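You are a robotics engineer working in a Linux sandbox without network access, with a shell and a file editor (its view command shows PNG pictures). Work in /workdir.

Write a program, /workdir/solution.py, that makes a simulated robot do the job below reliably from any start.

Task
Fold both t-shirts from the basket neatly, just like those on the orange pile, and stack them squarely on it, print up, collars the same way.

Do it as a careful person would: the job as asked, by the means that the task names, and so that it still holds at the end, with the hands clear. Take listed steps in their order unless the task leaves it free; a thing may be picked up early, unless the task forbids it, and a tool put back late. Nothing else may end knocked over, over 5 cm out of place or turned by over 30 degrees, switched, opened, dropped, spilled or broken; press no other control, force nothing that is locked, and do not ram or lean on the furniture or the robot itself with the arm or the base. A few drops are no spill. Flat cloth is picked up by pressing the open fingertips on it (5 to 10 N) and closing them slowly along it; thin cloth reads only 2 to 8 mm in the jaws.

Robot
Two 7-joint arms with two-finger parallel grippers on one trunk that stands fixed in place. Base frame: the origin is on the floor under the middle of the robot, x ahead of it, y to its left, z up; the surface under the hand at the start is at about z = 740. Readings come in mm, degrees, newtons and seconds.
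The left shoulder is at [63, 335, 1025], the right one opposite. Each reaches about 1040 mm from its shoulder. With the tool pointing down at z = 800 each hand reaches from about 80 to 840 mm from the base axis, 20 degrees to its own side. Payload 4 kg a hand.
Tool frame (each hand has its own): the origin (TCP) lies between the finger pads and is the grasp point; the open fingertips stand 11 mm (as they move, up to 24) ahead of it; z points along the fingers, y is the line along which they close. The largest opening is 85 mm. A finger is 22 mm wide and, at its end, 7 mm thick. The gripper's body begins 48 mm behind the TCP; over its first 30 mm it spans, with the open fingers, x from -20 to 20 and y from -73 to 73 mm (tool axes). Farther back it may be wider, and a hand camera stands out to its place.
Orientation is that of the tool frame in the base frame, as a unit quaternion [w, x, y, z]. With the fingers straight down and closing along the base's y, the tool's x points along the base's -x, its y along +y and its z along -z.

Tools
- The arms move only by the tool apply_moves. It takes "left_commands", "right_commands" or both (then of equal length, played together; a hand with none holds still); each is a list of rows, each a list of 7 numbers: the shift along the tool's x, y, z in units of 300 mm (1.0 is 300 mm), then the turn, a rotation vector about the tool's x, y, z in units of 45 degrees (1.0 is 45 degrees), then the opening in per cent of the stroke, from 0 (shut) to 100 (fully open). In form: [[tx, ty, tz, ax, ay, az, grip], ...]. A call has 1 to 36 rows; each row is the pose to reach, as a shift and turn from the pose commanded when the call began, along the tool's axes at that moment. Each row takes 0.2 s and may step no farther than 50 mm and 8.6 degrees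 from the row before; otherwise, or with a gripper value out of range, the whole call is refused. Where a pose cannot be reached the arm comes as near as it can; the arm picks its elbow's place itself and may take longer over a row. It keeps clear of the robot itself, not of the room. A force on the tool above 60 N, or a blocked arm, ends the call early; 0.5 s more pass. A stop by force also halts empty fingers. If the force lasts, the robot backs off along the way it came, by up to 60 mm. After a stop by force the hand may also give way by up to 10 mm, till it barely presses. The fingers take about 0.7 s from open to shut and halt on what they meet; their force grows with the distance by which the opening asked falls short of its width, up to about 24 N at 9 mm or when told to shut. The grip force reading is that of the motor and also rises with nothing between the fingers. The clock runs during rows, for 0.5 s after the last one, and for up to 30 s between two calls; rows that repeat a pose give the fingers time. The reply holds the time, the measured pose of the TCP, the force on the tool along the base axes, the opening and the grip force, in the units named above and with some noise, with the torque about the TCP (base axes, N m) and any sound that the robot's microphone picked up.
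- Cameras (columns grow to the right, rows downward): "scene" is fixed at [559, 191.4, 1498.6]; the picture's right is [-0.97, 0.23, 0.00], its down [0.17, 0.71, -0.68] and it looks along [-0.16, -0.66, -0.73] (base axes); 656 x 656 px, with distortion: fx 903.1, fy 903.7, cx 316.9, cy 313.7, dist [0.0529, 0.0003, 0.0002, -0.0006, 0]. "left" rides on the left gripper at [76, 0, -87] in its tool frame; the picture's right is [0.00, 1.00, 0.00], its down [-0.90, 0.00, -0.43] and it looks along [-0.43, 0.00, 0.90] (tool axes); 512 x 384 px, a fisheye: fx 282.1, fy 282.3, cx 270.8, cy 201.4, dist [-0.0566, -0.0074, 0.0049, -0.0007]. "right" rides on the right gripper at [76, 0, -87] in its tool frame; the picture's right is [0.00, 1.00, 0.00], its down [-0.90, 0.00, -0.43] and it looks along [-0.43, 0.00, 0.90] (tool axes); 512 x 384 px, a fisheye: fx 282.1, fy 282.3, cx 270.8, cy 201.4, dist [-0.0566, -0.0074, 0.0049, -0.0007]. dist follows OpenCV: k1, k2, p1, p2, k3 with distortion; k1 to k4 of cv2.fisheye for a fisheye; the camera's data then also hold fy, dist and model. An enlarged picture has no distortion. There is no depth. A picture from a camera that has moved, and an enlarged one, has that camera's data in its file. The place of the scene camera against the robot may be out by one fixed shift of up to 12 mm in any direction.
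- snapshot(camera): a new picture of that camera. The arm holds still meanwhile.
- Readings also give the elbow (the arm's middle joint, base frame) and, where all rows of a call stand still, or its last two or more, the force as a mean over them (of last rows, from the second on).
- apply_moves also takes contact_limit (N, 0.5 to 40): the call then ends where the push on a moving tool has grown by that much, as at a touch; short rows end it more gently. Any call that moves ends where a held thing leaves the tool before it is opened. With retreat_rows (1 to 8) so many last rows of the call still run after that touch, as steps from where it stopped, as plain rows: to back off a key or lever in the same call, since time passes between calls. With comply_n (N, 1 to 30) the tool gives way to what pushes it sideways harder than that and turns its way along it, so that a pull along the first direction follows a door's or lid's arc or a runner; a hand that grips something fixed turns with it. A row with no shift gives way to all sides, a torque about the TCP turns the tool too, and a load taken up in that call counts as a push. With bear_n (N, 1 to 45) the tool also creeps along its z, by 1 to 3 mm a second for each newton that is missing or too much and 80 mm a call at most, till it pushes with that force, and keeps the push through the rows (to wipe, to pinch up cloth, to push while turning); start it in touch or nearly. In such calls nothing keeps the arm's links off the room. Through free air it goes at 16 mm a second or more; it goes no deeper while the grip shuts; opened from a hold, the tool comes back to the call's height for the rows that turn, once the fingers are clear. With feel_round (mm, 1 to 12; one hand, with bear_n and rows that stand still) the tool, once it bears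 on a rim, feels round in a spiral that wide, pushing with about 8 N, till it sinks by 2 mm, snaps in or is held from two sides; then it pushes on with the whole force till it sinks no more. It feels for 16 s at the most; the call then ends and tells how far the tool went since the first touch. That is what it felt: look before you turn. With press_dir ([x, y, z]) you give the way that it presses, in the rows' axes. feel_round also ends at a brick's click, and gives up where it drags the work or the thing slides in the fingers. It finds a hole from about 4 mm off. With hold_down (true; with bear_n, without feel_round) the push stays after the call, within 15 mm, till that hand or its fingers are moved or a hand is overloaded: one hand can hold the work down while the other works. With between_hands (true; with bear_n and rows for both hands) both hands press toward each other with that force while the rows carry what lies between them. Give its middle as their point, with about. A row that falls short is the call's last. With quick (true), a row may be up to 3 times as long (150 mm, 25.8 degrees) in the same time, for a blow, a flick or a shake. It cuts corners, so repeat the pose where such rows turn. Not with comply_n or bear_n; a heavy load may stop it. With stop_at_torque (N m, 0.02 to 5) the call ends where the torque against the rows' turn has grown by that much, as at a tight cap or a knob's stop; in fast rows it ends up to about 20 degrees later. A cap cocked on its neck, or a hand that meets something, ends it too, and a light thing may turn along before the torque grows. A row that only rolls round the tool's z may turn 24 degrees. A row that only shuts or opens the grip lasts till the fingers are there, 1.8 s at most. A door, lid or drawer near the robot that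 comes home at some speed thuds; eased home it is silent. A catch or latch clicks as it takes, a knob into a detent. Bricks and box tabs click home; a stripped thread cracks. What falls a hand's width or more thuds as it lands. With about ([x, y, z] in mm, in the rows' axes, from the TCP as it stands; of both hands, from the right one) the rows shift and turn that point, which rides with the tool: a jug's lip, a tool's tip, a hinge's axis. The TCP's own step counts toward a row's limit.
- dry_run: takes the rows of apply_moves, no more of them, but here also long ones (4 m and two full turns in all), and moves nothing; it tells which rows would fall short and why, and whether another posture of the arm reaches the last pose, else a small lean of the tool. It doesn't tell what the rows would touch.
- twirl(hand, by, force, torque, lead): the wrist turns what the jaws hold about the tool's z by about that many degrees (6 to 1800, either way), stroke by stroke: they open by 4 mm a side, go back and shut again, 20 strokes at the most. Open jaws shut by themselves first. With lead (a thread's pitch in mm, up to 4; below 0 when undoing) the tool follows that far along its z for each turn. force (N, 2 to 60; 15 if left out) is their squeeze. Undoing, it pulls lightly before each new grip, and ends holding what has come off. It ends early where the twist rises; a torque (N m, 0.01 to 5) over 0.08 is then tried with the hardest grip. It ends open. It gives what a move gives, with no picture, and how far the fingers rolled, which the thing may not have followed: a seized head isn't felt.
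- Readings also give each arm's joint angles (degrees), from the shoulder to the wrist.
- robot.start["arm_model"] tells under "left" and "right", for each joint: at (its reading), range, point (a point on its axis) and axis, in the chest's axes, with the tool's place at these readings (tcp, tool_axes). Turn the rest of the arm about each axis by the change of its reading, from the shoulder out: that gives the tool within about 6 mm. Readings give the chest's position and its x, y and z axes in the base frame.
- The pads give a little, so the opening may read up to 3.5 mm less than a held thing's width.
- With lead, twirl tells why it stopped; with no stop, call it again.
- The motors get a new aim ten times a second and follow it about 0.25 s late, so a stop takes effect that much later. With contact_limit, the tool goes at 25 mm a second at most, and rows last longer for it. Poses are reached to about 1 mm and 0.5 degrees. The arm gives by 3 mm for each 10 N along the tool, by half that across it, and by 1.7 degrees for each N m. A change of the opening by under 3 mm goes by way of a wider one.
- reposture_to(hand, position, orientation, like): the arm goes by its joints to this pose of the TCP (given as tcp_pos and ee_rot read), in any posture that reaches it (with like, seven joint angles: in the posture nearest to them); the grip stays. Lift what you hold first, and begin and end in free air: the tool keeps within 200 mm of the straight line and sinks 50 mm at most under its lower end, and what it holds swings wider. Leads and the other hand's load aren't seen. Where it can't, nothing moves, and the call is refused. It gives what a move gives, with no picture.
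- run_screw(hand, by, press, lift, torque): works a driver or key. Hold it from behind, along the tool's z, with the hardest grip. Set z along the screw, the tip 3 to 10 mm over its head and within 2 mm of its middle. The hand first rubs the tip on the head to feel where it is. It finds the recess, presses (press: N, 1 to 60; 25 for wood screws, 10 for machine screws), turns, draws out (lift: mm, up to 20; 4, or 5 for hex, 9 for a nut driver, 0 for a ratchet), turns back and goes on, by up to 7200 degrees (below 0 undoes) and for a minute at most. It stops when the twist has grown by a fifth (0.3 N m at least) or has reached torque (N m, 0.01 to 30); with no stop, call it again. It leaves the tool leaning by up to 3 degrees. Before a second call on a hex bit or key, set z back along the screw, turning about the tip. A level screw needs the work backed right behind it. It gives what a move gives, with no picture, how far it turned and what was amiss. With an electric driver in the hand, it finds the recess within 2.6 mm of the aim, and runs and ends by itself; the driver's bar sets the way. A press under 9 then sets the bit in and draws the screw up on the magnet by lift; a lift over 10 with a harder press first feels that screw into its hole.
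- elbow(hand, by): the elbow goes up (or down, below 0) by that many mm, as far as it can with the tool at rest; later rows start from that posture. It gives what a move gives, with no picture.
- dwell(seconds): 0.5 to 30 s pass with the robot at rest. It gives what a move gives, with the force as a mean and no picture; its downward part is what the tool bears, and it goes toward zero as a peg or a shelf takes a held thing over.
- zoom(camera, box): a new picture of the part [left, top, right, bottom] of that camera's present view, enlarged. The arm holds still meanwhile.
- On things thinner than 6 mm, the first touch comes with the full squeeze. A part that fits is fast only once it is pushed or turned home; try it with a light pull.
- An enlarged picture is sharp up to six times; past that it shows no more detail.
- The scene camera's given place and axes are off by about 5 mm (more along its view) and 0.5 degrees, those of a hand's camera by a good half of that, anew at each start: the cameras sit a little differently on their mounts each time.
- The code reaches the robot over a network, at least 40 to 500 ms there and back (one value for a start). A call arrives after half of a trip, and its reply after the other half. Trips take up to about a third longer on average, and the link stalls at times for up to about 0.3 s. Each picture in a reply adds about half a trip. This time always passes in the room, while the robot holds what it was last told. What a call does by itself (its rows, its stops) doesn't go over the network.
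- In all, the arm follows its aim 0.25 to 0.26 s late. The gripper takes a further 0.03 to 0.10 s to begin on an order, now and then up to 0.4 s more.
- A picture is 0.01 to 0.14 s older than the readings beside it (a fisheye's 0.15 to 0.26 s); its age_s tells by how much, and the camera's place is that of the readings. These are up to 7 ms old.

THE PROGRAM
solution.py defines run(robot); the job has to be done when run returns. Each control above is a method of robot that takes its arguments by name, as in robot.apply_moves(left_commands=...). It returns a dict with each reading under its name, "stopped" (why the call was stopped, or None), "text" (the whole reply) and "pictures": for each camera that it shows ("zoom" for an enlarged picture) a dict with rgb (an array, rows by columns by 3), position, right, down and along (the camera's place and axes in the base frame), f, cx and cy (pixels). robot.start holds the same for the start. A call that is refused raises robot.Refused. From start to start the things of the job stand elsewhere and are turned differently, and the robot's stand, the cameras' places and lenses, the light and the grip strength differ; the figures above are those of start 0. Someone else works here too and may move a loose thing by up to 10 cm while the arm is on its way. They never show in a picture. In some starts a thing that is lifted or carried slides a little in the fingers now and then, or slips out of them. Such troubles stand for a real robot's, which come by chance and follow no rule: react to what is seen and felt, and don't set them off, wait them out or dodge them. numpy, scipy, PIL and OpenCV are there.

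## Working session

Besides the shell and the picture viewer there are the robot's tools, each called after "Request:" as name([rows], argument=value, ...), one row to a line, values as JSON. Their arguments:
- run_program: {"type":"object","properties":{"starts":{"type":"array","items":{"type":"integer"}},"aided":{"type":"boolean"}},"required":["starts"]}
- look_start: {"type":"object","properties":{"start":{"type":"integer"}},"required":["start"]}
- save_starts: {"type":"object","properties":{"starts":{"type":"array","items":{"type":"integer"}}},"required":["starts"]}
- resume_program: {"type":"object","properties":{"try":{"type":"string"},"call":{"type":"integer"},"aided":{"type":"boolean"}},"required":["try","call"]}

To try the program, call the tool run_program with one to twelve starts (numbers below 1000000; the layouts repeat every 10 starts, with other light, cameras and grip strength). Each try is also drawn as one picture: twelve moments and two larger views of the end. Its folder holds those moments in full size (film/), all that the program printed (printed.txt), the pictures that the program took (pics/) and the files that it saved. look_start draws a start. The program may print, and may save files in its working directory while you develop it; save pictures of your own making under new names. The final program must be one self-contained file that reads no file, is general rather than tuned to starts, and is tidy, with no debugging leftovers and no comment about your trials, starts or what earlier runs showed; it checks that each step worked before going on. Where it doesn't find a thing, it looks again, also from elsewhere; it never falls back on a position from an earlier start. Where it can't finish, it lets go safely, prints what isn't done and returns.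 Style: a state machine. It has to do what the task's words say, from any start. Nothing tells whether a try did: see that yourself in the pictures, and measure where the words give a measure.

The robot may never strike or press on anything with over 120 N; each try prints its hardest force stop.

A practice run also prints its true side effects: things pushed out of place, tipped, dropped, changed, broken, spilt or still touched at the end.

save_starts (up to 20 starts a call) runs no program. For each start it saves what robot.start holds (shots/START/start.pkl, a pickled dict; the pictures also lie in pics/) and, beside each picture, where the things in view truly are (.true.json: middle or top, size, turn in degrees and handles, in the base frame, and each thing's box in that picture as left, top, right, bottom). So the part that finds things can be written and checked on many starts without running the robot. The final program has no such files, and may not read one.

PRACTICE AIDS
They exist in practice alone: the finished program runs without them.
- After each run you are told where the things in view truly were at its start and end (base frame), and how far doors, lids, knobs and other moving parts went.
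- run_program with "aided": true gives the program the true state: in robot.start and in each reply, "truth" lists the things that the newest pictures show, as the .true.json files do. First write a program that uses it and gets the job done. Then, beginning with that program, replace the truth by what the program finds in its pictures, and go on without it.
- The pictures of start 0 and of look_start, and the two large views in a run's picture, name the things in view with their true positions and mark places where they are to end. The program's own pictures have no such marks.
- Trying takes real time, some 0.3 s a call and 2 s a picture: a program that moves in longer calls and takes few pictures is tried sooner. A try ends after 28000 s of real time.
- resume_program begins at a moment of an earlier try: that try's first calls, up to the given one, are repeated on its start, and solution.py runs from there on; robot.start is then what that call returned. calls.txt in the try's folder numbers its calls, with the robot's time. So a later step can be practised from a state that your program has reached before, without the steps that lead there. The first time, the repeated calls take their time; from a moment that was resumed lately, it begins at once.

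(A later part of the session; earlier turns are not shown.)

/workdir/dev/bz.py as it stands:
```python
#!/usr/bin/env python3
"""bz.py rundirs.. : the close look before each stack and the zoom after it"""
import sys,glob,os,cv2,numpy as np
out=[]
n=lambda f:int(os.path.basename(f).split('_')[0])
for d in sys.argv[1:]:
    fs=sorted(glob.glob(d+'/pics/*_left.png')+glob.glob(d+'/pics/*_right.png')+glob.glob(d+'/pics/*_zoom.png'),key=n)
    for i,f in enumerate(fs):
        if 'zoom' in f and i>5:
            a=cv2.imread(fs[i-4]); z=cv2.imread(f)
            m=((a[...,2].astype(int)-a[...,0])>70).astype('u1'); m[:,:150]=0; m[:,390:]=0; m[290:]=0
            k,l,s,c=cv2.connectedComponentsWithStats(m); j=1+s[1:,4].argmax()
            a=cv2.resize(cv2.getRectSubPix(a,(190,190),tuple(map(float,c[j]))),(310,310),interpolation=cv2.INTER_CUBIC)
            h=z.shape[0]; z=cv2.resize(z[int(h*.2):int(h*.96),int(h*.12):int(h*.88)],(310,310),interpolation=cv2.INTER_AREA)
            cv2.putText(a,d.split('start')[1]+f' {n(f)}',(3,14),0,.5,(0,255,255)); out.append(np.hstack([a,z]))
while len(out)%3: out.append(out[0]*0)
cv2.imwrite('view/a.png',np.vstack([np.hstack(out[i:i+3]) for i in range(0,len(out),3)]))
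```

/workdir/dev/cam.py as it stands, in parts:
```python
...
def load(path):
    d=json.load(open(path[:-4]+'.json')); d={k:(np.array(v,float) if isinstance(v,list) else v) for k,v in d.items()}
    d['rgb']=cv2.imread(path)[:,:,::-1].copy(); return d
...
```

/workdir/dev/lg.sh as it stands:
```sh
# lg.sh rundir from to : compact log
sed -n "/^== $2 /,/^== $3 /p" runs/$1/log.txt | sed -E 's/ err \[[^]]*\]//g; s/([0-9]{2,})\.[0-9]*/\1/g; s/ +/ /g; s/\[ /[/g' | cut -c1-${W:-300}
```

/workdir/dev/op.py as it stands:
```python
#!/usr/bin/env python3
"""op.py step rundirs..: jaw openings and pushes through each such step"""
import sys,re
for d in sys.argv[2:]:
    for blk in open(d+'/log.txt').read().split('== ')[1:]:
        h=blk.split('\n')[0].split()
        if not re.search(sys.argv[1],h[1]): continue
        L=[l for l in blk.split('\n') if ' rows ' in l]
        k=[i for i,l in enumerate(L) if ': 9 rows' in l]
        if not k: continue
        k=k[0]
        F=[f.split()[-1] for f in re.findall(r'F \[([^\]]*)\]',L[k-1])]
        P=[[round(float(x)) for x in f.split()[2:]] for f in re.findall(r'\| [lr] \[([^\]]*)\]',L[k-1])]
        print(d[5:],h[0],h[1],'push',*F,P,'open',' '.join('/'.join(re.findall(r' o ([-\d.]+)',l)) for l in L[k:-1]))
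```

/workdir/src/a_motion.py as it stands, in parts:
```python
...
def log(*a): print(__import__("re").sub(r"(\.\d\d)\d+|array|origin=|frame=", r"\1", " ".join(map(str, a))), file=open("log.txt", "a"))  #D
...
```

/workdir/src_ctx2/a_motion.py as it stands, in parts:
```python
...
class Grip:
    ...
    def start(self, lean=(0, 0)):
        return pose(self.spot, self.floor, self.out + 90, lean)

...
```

```bash
cd /workdir && W=420 sh dev/lg.sh 021_start32 10 13; W=420 sh dev/lg.sh 021_start38 29 31 | tail -12; W=330 sh dev/lg.sh 021_start35 16 18; grep -h "elbow up" runs/021_start*/log.txt; python3 dev/bz.py runs/021_start33 runs/021_start38; python3 -c "
import pickle;m=pickle.load(open('shots/5/start.pkl','rb'))['arm_model']['right']
for k,v in m.items(): print(k,v)"
```

```text
== 10 draw_out t=196 real=1023
 plan 0.2 0.2 Frame(([450, -120]), angle=30) {'right': (([588, -103]), -173, ([-83, 0., 3.]))}
 203: travel 6.9s/6 left [430 430 1050 0. 10 0. 85] [-18 3. 0. 100 -3. 68 19] [-16, 2.5, 1.8, 99, -3.6, 68, 19] 
 207: travel 4.5s/5 right [563 -105 872 -82 0.1 3.3 48 ] [22 39 0. 79 -3. 61 -103] [23, 38, 1.8, 78, -4.9, 60, -102] 
 209: 3 rows 1.4s/2 | r [565 -105 804 -82 0.2 3.5] o 48 F [0. 0.2 -0.7] E [333 -223 1328] d-2
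 212: 2 rows 3.2s/9 | r [564 -105 746 -82 0.2 3.5] o 48 F [0.2 0.1 1. ] E [359 -214 1298] d-4
 213: 3 rows 1.4s/14 | r [564 -105 739 -82 0.3 3.4] o 48 F [0.2 0. 1.7] E [358 -215 1295] d-3
 215: 2 rows 1.2s/17 | r [564 -105 739 -82 0.3 3.3] o 48 F [-0.1 -0.8 4.9] E [359 -211 1295] d1
 217: 9 rows 2.6s/38 | r [588 -103 746 -82 -0.1 3.2] o 3.7 F [0.6 0.3 0. ] E [370 -210 1286] d3
 225: 32 rows 7.5s/93 | r [603 -33 877 -60 26 32] o 3.1 F [0.2 -0.2 -0.9] E [322 -372 1351] d-2
 elbow up right [322, -371, 1351] 0 5
 230: 2 rows 1.6s/24 stopped in row 2 (right hand): the arm was blocked (upper arm on something outside); the commanded pose is now the measured one | r [562 -33 853 -56 23 31] o 3.1 F [4.5 12 1.3] E [334 -392 1337] d85 the right upper arm leant on something, up to 133 N hardest press of base, trunk or arm so far: 118 N stops so far: 1 stopped in row 2 (right hand): the arm was blocked (upper arm on something outside
SETBACK a move fell short
== 11 recover t=230 real=1267
 232: 2 rows 2.3s/49 stopped in row 1 (right hand): the arm was blocked (upper arm on something outside); the commanded pose is now the measured one | l [438 404 1055 -3.3 11 -1.9] o 85 F [-5.7 9.7 -1.9] E [77 341 1443] d-0 the right upper arm leant on something, up to 163 N hardest press of base, trunk or arm so far: 134 N stops so far: 2 stopped in row 1 (right hand): the arm was blocked (upper arm on something out
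SETBACK a move fell short
== 12 recover t=232 real=1316
 235: 2 rows 2.7s/43 | l [444 381 1059 -6.1 11 -3.5] o 85 F [1.3 -2.1 0.8] E [72 338 1442] d-2 the right upper arm leant on something, up to 112 N hardest press of base, trunk or arm so far: 134 N stops so far: 2
 236: travel 1.2s/15 left [430 430 1050 0. 10 0. 85] [-18 3. 0. 100 -3. 68 19] [-16, 2.8, 1.9, 99, -3.7, 68, 19] 
 240: 7 rows 4.0s/49 | r [699 48 843 -48 19 -1.6] o 3.1 F [0.5 0.9 0.7] E [394 -174 1232] d-28 the right upper arm leant on something, up to 28 N hardest press of base, trunk or arm so far: 134 N stops so far: 2
 242: 8 rows 2.5s/33 | r [679 70 962 -48 23 2.4] o 84 F [-0.3 0.2 -0.4] E [352 -192 1293] d15 hardest press of base, trunk or arm so far: 134 N stops so far: 2
== 13 inspect t=243 real=1455
 736: 2 rows 1.0s/24 | r [572 -223 742 242 0.3 0.8] o 36 F [-2. 0.9 6.7] E [364 -278 1309] d-4 | l [816 -109 746 -21 29 -12] o 36 F [-0.5 0.5 4. ] E [407 119 1137] d-1
 738: 2 rows 1.1s/25 | r [571 -223 742 242 0.3 0.8] o 36 F [-1. 0.1 7.5] E [364 -276 1308] d-2 | l [816 -109 746 -21 29 -12] o 36 F [-1.1 -0.5 4.8] E [406 118 1139] d-2
 740: 9 rows 2.5s/59 | r [555 -216 749 242 0.3 0.7] o 5.5 F [2.4 0.7 0.2] E [354 -271 1321] d-1 | l [820 -90 749 -21 29 -12] o 2.4 F [-1.8 -0.6 0. ] E [410 132 1145] d0
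 748: 36 rows 8.2s/210 | r [515 -66 789 472 9.6 -27 ] o 3.7 F [14 1.1 -0.6] E [386 -175 1242] d0 | l [786 -15 771 44 13 -30] o 2.4 F [-14 -0.5 0.1] E [446 261 1178] d-1
 750: 6 rows 1.8s/61 | r [515 -58 763 510 12 -42] o 3.7 F [18 2.6 1.6] E [384 -94 1161] d3 | l [782 -12 754 55 15 -29] o 3.0 F [-19 -1. 0.3] E [441 257 1181] d-1
 753: 8 rows 3.2s/71 | r [523 -10 860 511 15 -48] o 85 F [-0.9 0.2 -0.4] E [329 -42 1170] d7 | l [759 24 866 56 16 -28] o 85 F [-0.7 0. -0.2] E [399 274 1272] d-2
== 30 inspect t=754 real=4414
 refused left [488 273 1090 0. 15 0. 85 ] it found no way there; nothing moved
 refused left [488 273 1090 0. 15 0. 85 ] it found no way there; nothing moved
 757: 11 rows 3.4s/4 | l [503 262 1079 3. 15 -1.8] o 85 F [0.6 0.5 -0.8] E [110 335 1439] d0 left hand out of reach, approached as far as the arm can: row 11 (row 11: the arm would meet the other arm; short by 23 mm and 4.0 degrees)
SETBACK a move fell short
== 31 recover t=757 real=4418
== 16 spread t=388 real=2168
 span 5.50 323
 plan 0.0 0.0 Frame(([690, -10]), angle=195) {'left': (([660, 11]), 66, ([336, 1., -0.])), 'right': (([338, -20]), 127, ([397, 1., 1.]))}
 394: travel 6.1s/5 right [328 -6.4 874 396 1. 0.7 33 ] [51 24 0. 106 0. 49 -14] [49, 24, -1.4, 105, 1.4, 48, -14] 
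 397: travel 2.8s/4 left [666 26 874 335 0.7 -0.3 33 ] [27 59 0. 37 0. 83 -2.] [25, 59, -2.1, 37, 1.9, 82, -2.8] 
 398: 3 rows 1.3s/1 | l [665 26 806 335 0.8 -0.3] o 33 F [0.5 0.3 0.6] E [393 168 1225] d-6 | r [327 -7.9 804 396 1.1 0.6] o 33 F [-0.6 1.1 0.3] E [203 -165 1385] d3
 401: 2 rows 3.1s/9 | l [667 27 746 335 0.8 -0.3] o 33 F [-0.4 0.2 -0.7] E [405 165 1201] d0 | r [327 -6.9 747 396 1.1 0.6] o 33 F [0.1 0.3 0.4] E [233 -135 1355] d1
 403: 3 rows 1.3s/15 | l [667 26 741 335 0.8 -0.5] o 33 F [-0.8 0.8 4.5] E [407 165 1193] d1 | r [328 -6.5 741 396 1.2 0.7] o 33 F [-0.9 0. 6.2] E [232 -132 1351] d-1
 405: 9 rows 2.5s/38 | l [659 11 749 335 0.6 -0.3] o 3.8 F [-0.7 0.2 -0.1] E [400 157 1198] d1 | r [338 -19 750 396 1.1 0.8] o 3.1 F [0.4 0.2 0.4] E [241 -143 1357] d2
 412: 26 rows 6.8s/86 | l [677 151 1120 465 11 -11 ] o 3.1 F [-0.1 0.2 0.2] E [310 250 1352] d3 | r [759 -156 1122 464 21 18] o 3.1 F [-0.5 -0.3 0.2] E [338 -326 1338] d1
 416: 14 rows 4.4s/55 | l [325 58 762 442 28 0.1] o 3.1 F [0.1 0. -0.1] E [29 54 1340] d9 | r [395 -254 757 490 8.8 23] o 3.1 F [-0.5 -0.3 -0.1] E [276 -513 1338] d-0 left hand out of reach, approached as far as the arm can: row 14 (row 14: the arm would meet the robot's body; short by 11 mm and 3.0 degrees)
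SETBACK a move fell short
== 17 recover t=417 real=2384
 424: 8 rows 7.3s/63 | l [300 61 872 442 27 0.4] o 85 F [0. 0. 0.1] E [146 237 1424] d79 | r [383 -270 868 490 7.9 22] o 84 F [0.4 -0.6 -1. ] E [149 -452 1418] d8
== 18 inspect t=424 real=2447
  elbow up right [322.5, -371.6, 1351.4] 0 5
  elbow up right [330.7, -458.7, 1322.4] 0 3
  elbow up right [319.6, -432.2, 1338.0] 0 4
  elbow up right [325.9, -444.9, 1330.2] 0 3
at [-6.37, 8.29, 31.13, 103.34, -4.56, 69.6, -141.15]
range [[-175.0, 175.0], [-126.0, 126.0], [-175.0, 175.0], [2.0, 145.0], [-175.0, 175.0], [-117.0, 117.0], [-175.0, 175.0]]
point [[60.0, -330.0, -128.4], [59.4, -335.3, 0.0], [88.9, -345.0, 208.2], [122.9, -343.3, 415.9], [278.9, -460.8, 342.8], [356.4, -522.9, 305.8], [356.5, -522.7, 138.4]]
axis [[0.0, 0.0, 1.0], [0.1109, 0.9938, 0.0], [-0.1434, 0.016, -0.9895], [0.6033, 0.794, -0.0746], [-0.7302, 0.5876, 0.3485], [0.6269, 0.7791, 0.0], [-0.0001, 0.0001, 1.0]]
slides [False, False, False, False, False, False, False]
tcp [356.5, -522.8, -3.7]
tool_axes [[-1.0, -0.0004, -0.0001], [-0.0004, 1.0, -0.0001], [0.0001, -0.0001, -1.0]]
```

View /workdir/view/a.png

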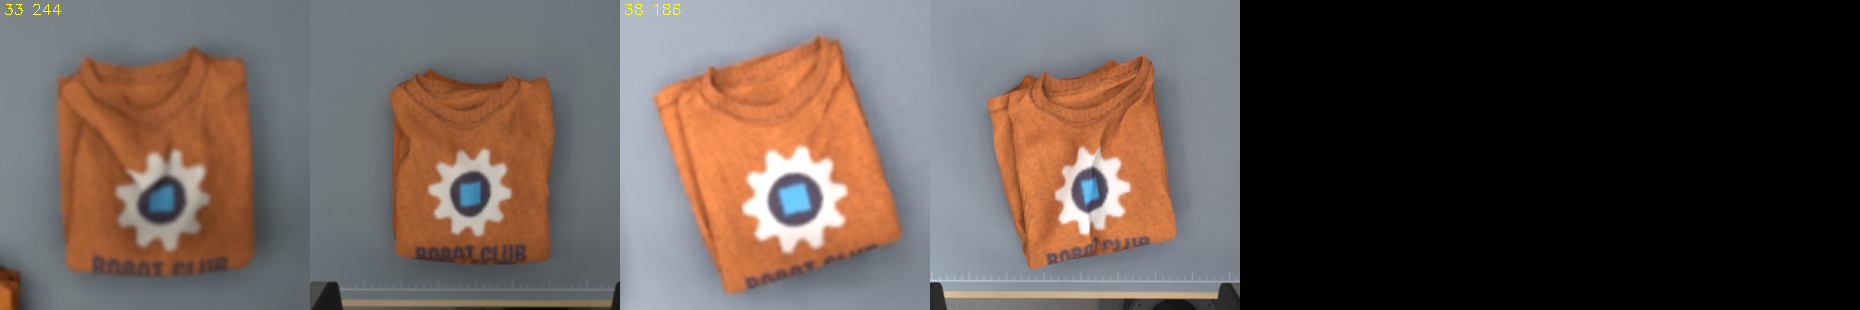

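```bash
cd /workdir && python3 dev/tr.py runs/021_start33 runs/021_start38 | grep -v "top 8[89]"; grep -hE "^  (top|glance 0.[6-9]|glance 1|bundle|strip)" runs/021_start3[38]/log.txt; python3 dev/op.py 'half|stack' runs/021_start3[38]; cat > dev/sp.py <<'E'
import sys,re
for d in sys.argv[1:]:
    B=open(d+'/log.txt').read().split('== ')[1:]
    for i,blk in enumerate(B[:-1]):
        h=blk.split('\n')[0].split()
        if h[1]!='spread' or 'inspect' not in B[i+1][:20]: continue
        L=[l for l in blk.split('\n') if ' rows ' in l]
        if len(L)<4: continue
        P=lambda l:[[round(float(x)) for x in f.split()] for f in re.findall(r'\| [lr] \[([^\]]*)\]',l)]
        e=P(L[-2]); m=re.search(r'([\d.]+) body ([\d.]+) sleeves ([\d.]+)',B[i+1]); fr=re.findall(r'plan \S+ \S+ Frame\(\(\[ *([-\d]+)[\d. ]*, *([-\d]+)[\d. ]*\]\), angle=(\d+)',blk)[-1]
        S=e[0][0]+e[1][0]<2*int(fr[0])-300
        k=[j for j,l in enumerate(L) if ': 9 rows' in l][0]; top=P(L[k+1])
        print(d[5:].replace('_start',' '),h[0],'S' if S else 'H','span',*[round(float(v)) for v in re.search(r'span (\S+) (\S+)',blk).groups()],'fr',*fr,'top',[p[4:] for p in top],'end',[p[4:] for p in e],'Fy',*[f.split()[1] for f in re.findall(r'F \[([^\]]*)\]',L[-2])],'->',*m.groups())
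E
python3 dev/sp.py runs/020_start* runs/021_start* | tr -d ',' | sort -k4,4 -s
```

```text
021_start33 table open 0.25 box 180 196 z 755 top 790
021_start33 PILE  open 0.24 box 176 195 z 797 top 828 turn 5 mid [3, -2] neck [-13, 91, 795] hem [[-41, 95, 792], [1, 76, 795]] tips [[26, -1], [-62, -26]]
021_start38 table open 0.27 box 185 203 z 754 top 777
021_start38 PILE  open 0.25 box 175 197 z 796 top 827 turn 3 mid [-3, -8] neck [21, 91, 801] hem [[-36, 87, 805], [31, 89, 803]] tips [[-19, -21], [13, -14]]
  strip Frame(([684.1, -21.7]), angle=176.23) [170.8 429.3] 0.96
  glance 1.0 [-12.8  -6.1] -2.45
  bundle (Frame(([611.2, -45.8]), angle=2.71), ([183.3, 204.4]), ([579.2, -52. ])) 7.01
  glance 0.70 [-3.4 -2.1] 0.74
  top [4.6 7.9] 10.05 [ -88.2 -108.1] [100.1 104.4]
  strip Frame(([581.6, -34.1]), angle=203.16) [166.2 427.7] 0.96
  glance 0.90 [ 5.7 -0.8] -3.10
  bundle (Frame(([575.9,  -8.2]), angle=18.90), ([184.6, 209.8]), ([542.5, -22.7])) 4.89
  glance 0.73 [ 0.2 -3.6] -2.09
  top [-1.2  6. ] 8.21 [ -98.2 -103.2] [ 87.6 108.6]
021_start33 18 fold_in_half push 5.3 6.5 [[742, 446, -1, -3], [746, 267, 2, 24]] open 2.7/2.1 2.7/2.1 2.7/2.1
021_start33 20 stack push 12.7 7.4 [[748, 92, 0, -21], [744, 273, -1, 21]] open 4.5/7.3 4.5/7.3 4.5/7.3 4.5/6.8
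021_start38 12 fold_in_half push 7. 8.1 [[748, 293, 14, -33], [744, 293, -5, 13]] open 2.9/2.7 2.3/2.7 2.3/2.9
021_start38 14 stack push 11. 10.9 [[745, 109, 6, -18], [746, 289, -7, 21]] open 6.0/6.1 6.0/5.0 6.0/5.0 6.0/5.0
020 20 6 H span 95 260 fr 760 -80 180 top [[12 -14] [10 12]] end [[1 -18] [-3 12]] Fy -0.6 0.7 -> 0.81 0.91 0.41
020 21 6 H span 109 263 fr 800 50 195 top [[7 -11] [6 11]] end [[-2 -18] [14 14]] Fy 0.3 -0.1 -> 0.84 0.90 0.12
020 21 25 H span 106 260 fr 800 40 195 top [[13 -12] [16 15]] end [[-2 -19] [13 13]] Fy 0.2 -0.9 -> 0.77 0.98 0.12
020 22 6 H span 117 261 fr 810 140 200 top [[12 -10] [19 19]] end [[-2 -18] [21 18]] Fy 0.2 0.2 -> 0.82 0.78 0.60
020 22 25 H span 112 254 fr 810 140 200 top [[13 -11] [20 18]] end [[-2 -18] [21 18]] Fy -0.5 -0.3 -> 0.81 0.91 0.25
020 22 29 H span 116 259 fr 810 140 200 top [[12 -10] [20 19]] end [[-2 -18] [21 18]] Fy -0.1 0.5 -> 0.75 0.94 0.20
020 23 6 H span 84 240 fr 890 -90 170 top [[14 -18] [12 14]] end [[28 -22] [16 18]] Fy -0.7 1.5 -> 0.71 0.91 0.5
020 23 28 H span 4 270 fr 890 -90 170 top [[19 -16] [15 10]] end [[29 -18] [15 15]] Fy -0.2 -0.2 -> 1.0 0.56 0.79
020 23 33 H span -179 271 fr 890 -90 170 top [[15 -16] [15 10]] end [[28 -19] [16 15]] Fy -0.2 0.1 -> 1.0 0.56 0.97
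020 27 6 H span 85 260 fr 840 -30 170 top [[19 -15] [17 14]] end [[18 -14] [7 18]] Fy 0.1 0.1 -> 0.79 0.95 0.54
020 27 23 H span 80 256 fr 840 -30 170 top [[19 -16] [17 14]] end [[17 -15] [7 18]] Fy 0.9 -0.3 -> 0.72 0.89 0.20
020 27 27 H span 80 270 fr 840 -30 170 top [[19 -15] [16 13]] end [[18 -14] [7 18]] Fy -0.7 1.5 -> 0.79 0.96 0.20
020 29 6 H span 103 262 fr 820 120 190 top [[14 -11] [19 18]] end [[4 -15] [17 19]] Fy 0. -0.1 -> 0.76 0.93 0.37
020 29 25 H span 108 252 fr 820 120 190 top [[14 -11] [18 18]] end [[3 -15] [17 19]] Fy -0.5 0.6 -> 0.84 0.95 0.56
021 32 24 H span 90 259 fr 910 40 180 top [[24 -14] [26 16]] end [[24 -15] [26 18]] Fy -2.2 1. -> 0.78 0.97 0.16
021 32 28 H span 92 259 fr 900 40 180 top [[23 -14] [25 16]] end [[22 -15] [24 19]] Fy -1. 1. -> 0.84 0.95 0.45
021 33 8 H span 83 266 fr 890 -100 170 top [[16 -13] [13 9]] end [[29 -19] [15 14]] Fy -0.1 0.4 -> 0.76 0.94 0.16
021 33 12 H span 76 276 fr 910 -60 175 top [[26 -18] [22 13]] end [[29 -19] [21 16]] Fy -0.9 0.4 -> 0.78 0.89 0.16
021 33 27 H span 82 254 fr 890 -100 170 top [[15 -16] [12 12]] end [[29 -21] [16 16]] Fy -1.1 0.6 -> 0.65 0.87 0.0
021 34 6 H span 109 253 fr 750 90 195 top [[9 -12] [12 16]] end [[-11 -18] [7 14]] Fy -1. 0. -> 0.78 0.92 0.66
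021 34 23 H span 106 269 fr 750 90 195 top [[9 -11] [12 15]] end [[-11 -17] [7 14]] Fy 0. -0.5 -> 0.84 0.95 0.47
021 34 31 H span 83 253 fr 750 90 195 top [[9 -11] [12 16]] end [[-11 -18] [7 14]] Fy -0.3 0.1 -> 0.57 0.67 0.0
021 35 6 H span 108 266 fr 690 -10 195 top [[6 -13] [6 12]] end [[-20 -18] [-7 8]] Fy -0.4 -0.3 -> 0.75 0.97 0.54
021 35 19 H span 103 261 fr 690 -10 195 top [[6 -12] [6 12]] end [[-20 -18] [-7 8]] Fy -0.3 -0.2 -> 0.85 0.95 0.41
021 36 9 H span -178 265 fr 710 20 190 top [[6 -12] [6 12]] end [[-16 -16] [-5 11]] Fy 0.5 -0.4 -> 1.0 0.61 0.70
021 36 13 H span 99 285 fr 710 20 190 top [[7 -12] [8 13]] end [[-16 -16] [-5 11]] Fy 0.3 0.4 -> 0.87 0.96 0.56
021 36 29 H span 99 270 fr 710 20 190 top [[7 -12] [8 13]] end [[-15 -16] [-5 11]] Fy -0.2 0.4 -> 0.78 0.96 0.43
021 38 6 H span 116 263 fr 800 70 200 top [[8 -11] [5 12]] end [[-4 -19] [17 13]] Fy -1.2 1.1 -> 0.81 0.95 0.54
021 38 23 H span 113 249 fr 800 70 200 top [[12 -12] [16 17]] end [[-4 -20] [17 14]] Fy -0.6 0.1 -> 0.83 0.93 0.33
020 20 4 S span -179 314 fr 760 -80 180 top [[29 -18] [26 13]] end [[30 -4] [12 7]] Fy 0.1 0.6 -> 0.62 0.63 0.35
020 20 8 S span 89 327 fr 760 -80 180 top [[29 -17] [26 12]] end [[32 -3] [12 6]] Fy 0.5 0.6 -> 0.95 0.89 0.62
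020 20 23 S span 175 318 fr 760 -80 180 top [[29 -17] [26 13]] end [[30 -4] [12 7]] Fy -0.1 -0.2 -> 0.90 0.91 1.0
020 21 4 S span -178 320 fr 800 50 195 top [[26 -14] [40 21]] end [[31 1] [28 24]] Fy -0.4 0.3 -> 0.67 0.68 0.56
020 21 8 S span 109 324 fr 800 50 195 top [[26 -14] [40 21]] end [[28 -1] [28 19]] Fy -0.6 0. -> 0.87 0.93 0.62
020 21 23 S span 164 326 fr 800 50 195 top [[26 -12] [39 22]] end [[32 2] [28 23]] Fy 0.7 -0.6 -> 0.73 0.73 0.62
020 21 27 S span 108 321 fr 800 50 195 top [[26 -14] [39 21]] end [[28 -1] [28 19]] Fy -0.5 0.6 -> 0.93 0.98 0.64
020 22 4 S span 178 324 fr 810 150 200 top [[26 -9] [46 27]] end [[26 8] [38 18]] Fy -0.3 -0.4 -> 0.68 0.55 0.47
020 22 8 S span 109 341 fr 810 140 200 top [[26 -7] [46 26]] end [[28 8] [38 17]] Fy 0.5 1.7 -> 0.75 0.81 0.54
020 22 23 S span 171 318 fr 810 140 200 top [[26 -8] [46 27]] end [[27 7] [38 20]] Fy -0.6 1.3 -> 0.90 0.81 0.56
020 22 27 S span 110 332 fr 810 140 200 top [[26 -8] [46 27]] end [[28 8] [37 23]] Fy -0.5 1.2 -> 0.73 0.72 0.52
020 22 31 S span 110 326 fr 810 140 200 top [[26 -8] [45 27]] end [[28 8] [37 24]] Fy 0.5 0. -> 0.73 0.82 0.58
020 23 4 S span -178 312 fr 890 -90 170 top [[54 -24] [42 11]] end [[20 -11] [37 0]] Fy 0.5 0.4 -> 0.62 0.67 0.08
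020 23 8 S span 83 321 fr 890 -90 170 top [[53 -25] [42 13]] end [[19 -11] [37 1]] Fy -0.3 0.5 -> 0.67 0.81 0.58
020 23 35 S span 77 317 fr 890 -90 170 top [[54 -24] [42 11]] end [[19 -12] [38 0]] Fy -0.4 0.5 -> 0.85 0.95 0.83
020 27 4 S span -179 316 fr 840 -30 170 top [[43 -20] [34 13]] end [[22 -15] [36 0]] Fy -0.2 0.2 -> 0.62 0.70 0.58
020 27 21 S span 167 316 fr 840 -30 170 top [[42 -25] [34 16]] end [[14 -27] [35 1]] Fy -0.3 0.3 -> 0.85 0.72 0.58
020 27 25 S span 81 321 fr 840 -30 170 top [[42 -26] [34 16]] end [[13 -29] [35 1]] Fy 0.1 0.7 -> 0.60 0.77 0.62
020 27 29 S span 78 319 fr 840 -30 170 top [[42 -25] [34 15]] end [[14 -27] [35 1]] Fy 0.4 -0.4 -> 0.85 0.95 0.54
020 29 4 S span 179 324 fr 820 120 190 top [[31 -11] [42 25]] end [[22 1] [36 16]] Fy 0.6 0.7 -> 0.69 0.59 0.54
020 29 8 S span 100 326 fr 820 120 190 top [[31 -9] [42 24]] end [[23 3] [36 16]] Fy -0.2 0.2 -> 0.78 0.97 0.54
020 29 23 S span 170 317 fr 820 120 190 top [[31 -9] [42 24]] end [[23 4] [36 15]] Fy 0. 0.5 -> 1.0 0.64 0.62
021 32 4 S span 180 327 fr 910 40 180 top [[49 -19] [50 22]] end [[41 -8] [48 10]] Fy -0.7 0. -> 0.67 0.65 0.39
021 32 22 S span 167 319 fr 910 40 180 top [[50 -15] [51 19]] end [[43 -6] [50 9]] Fy -0.4 -0.2 -> 0.87 0.83 0.66
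021 32 26 S span 89 338 fr 910 40 180 top [[50 -14] [51 19]] end [[43 -6] [50 9]] Fy -0.1 -1. -> 0.65 0.72 0.60
021 33 6 S span 173 321 fr 890 -100 170 top [[54 -25] [42 11]] end [[20 -13] [37 -1]] Fy -0.4 0.2 -> 0.75 0.62 0.91
021 33 10 S span 84 317 fr 890 -100 170 top [[54 -25] [42 10]] end [[20 -12] [37 -1]] Fy 0.4 0.5 -> 0.62 0.75 0.29
021 33 25 S span -180 309 fr 890 -100 170 top [[52 -29] [41 11]] end [[8 -27] [36 0]] Fy 0.2 -1.5 -> 0.65 0.53 0.12
021 33 29 S span 76 305 fr 890 -100 170 top [[52 -32] [41 13]] end [[7 -30] [36 1]] Fy 0.6 -0.6 -> 0.64 0.72 0.12
021 34 4 S span -178 321 fr 750 90 195 top [[19 -11] [33 22]] end [[19 6] [21 17]] Fy 0.3 0.3 -> 0.67 0.61 0.60
021 34 21 S span 65 334 fr 750 90 195 top [[19 -11] [33 22]] end [[19 5] [20 16]] Fy -0.4 -0.1 -> 0.70 0.61 0.58
021 35 4 S span 179 312 fr 690 -10 195 top [[12 -11] [22 19]] end [[30 1] [9 25]] Fy -0.8 0.5 -> 0.70 0.63 0.43
021 36 11 S span 98 314 fr 710 20 190 top [[16 -9] [24 17]] end [[25 8] [10 11]] Fy -0.9 -0.7 -> 0.72 0.66 0.64
021 36 27 S span 9 344 fr 710 20 190 top [[13 -24] [23 20]] end [[15 1] [9 14]] Fy -0.8 0.1 -> 0.67 0.69 0.68
021 38 4 S span 178 318 fr 800 70 200 top [[24 -12] [42 24]] end [[34 2] [33 26]] Fy -0.4 -0.3 -> 0.70 0.61 0.56
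021 38 21 S span 171 316 fr 800 70 200 top [[25 -11] [42 24]] end [[35 3] [33 26]] Fy -0.8 0.1 -> 0.98 0.63 0.56
021 38 25 S span 110 321 fr 800 70 200 top [[24 -11] [42 24]] end [[35 2] [33 26]] Fy -0.1 -0.1 -> 0.84 0.92 0.45
```

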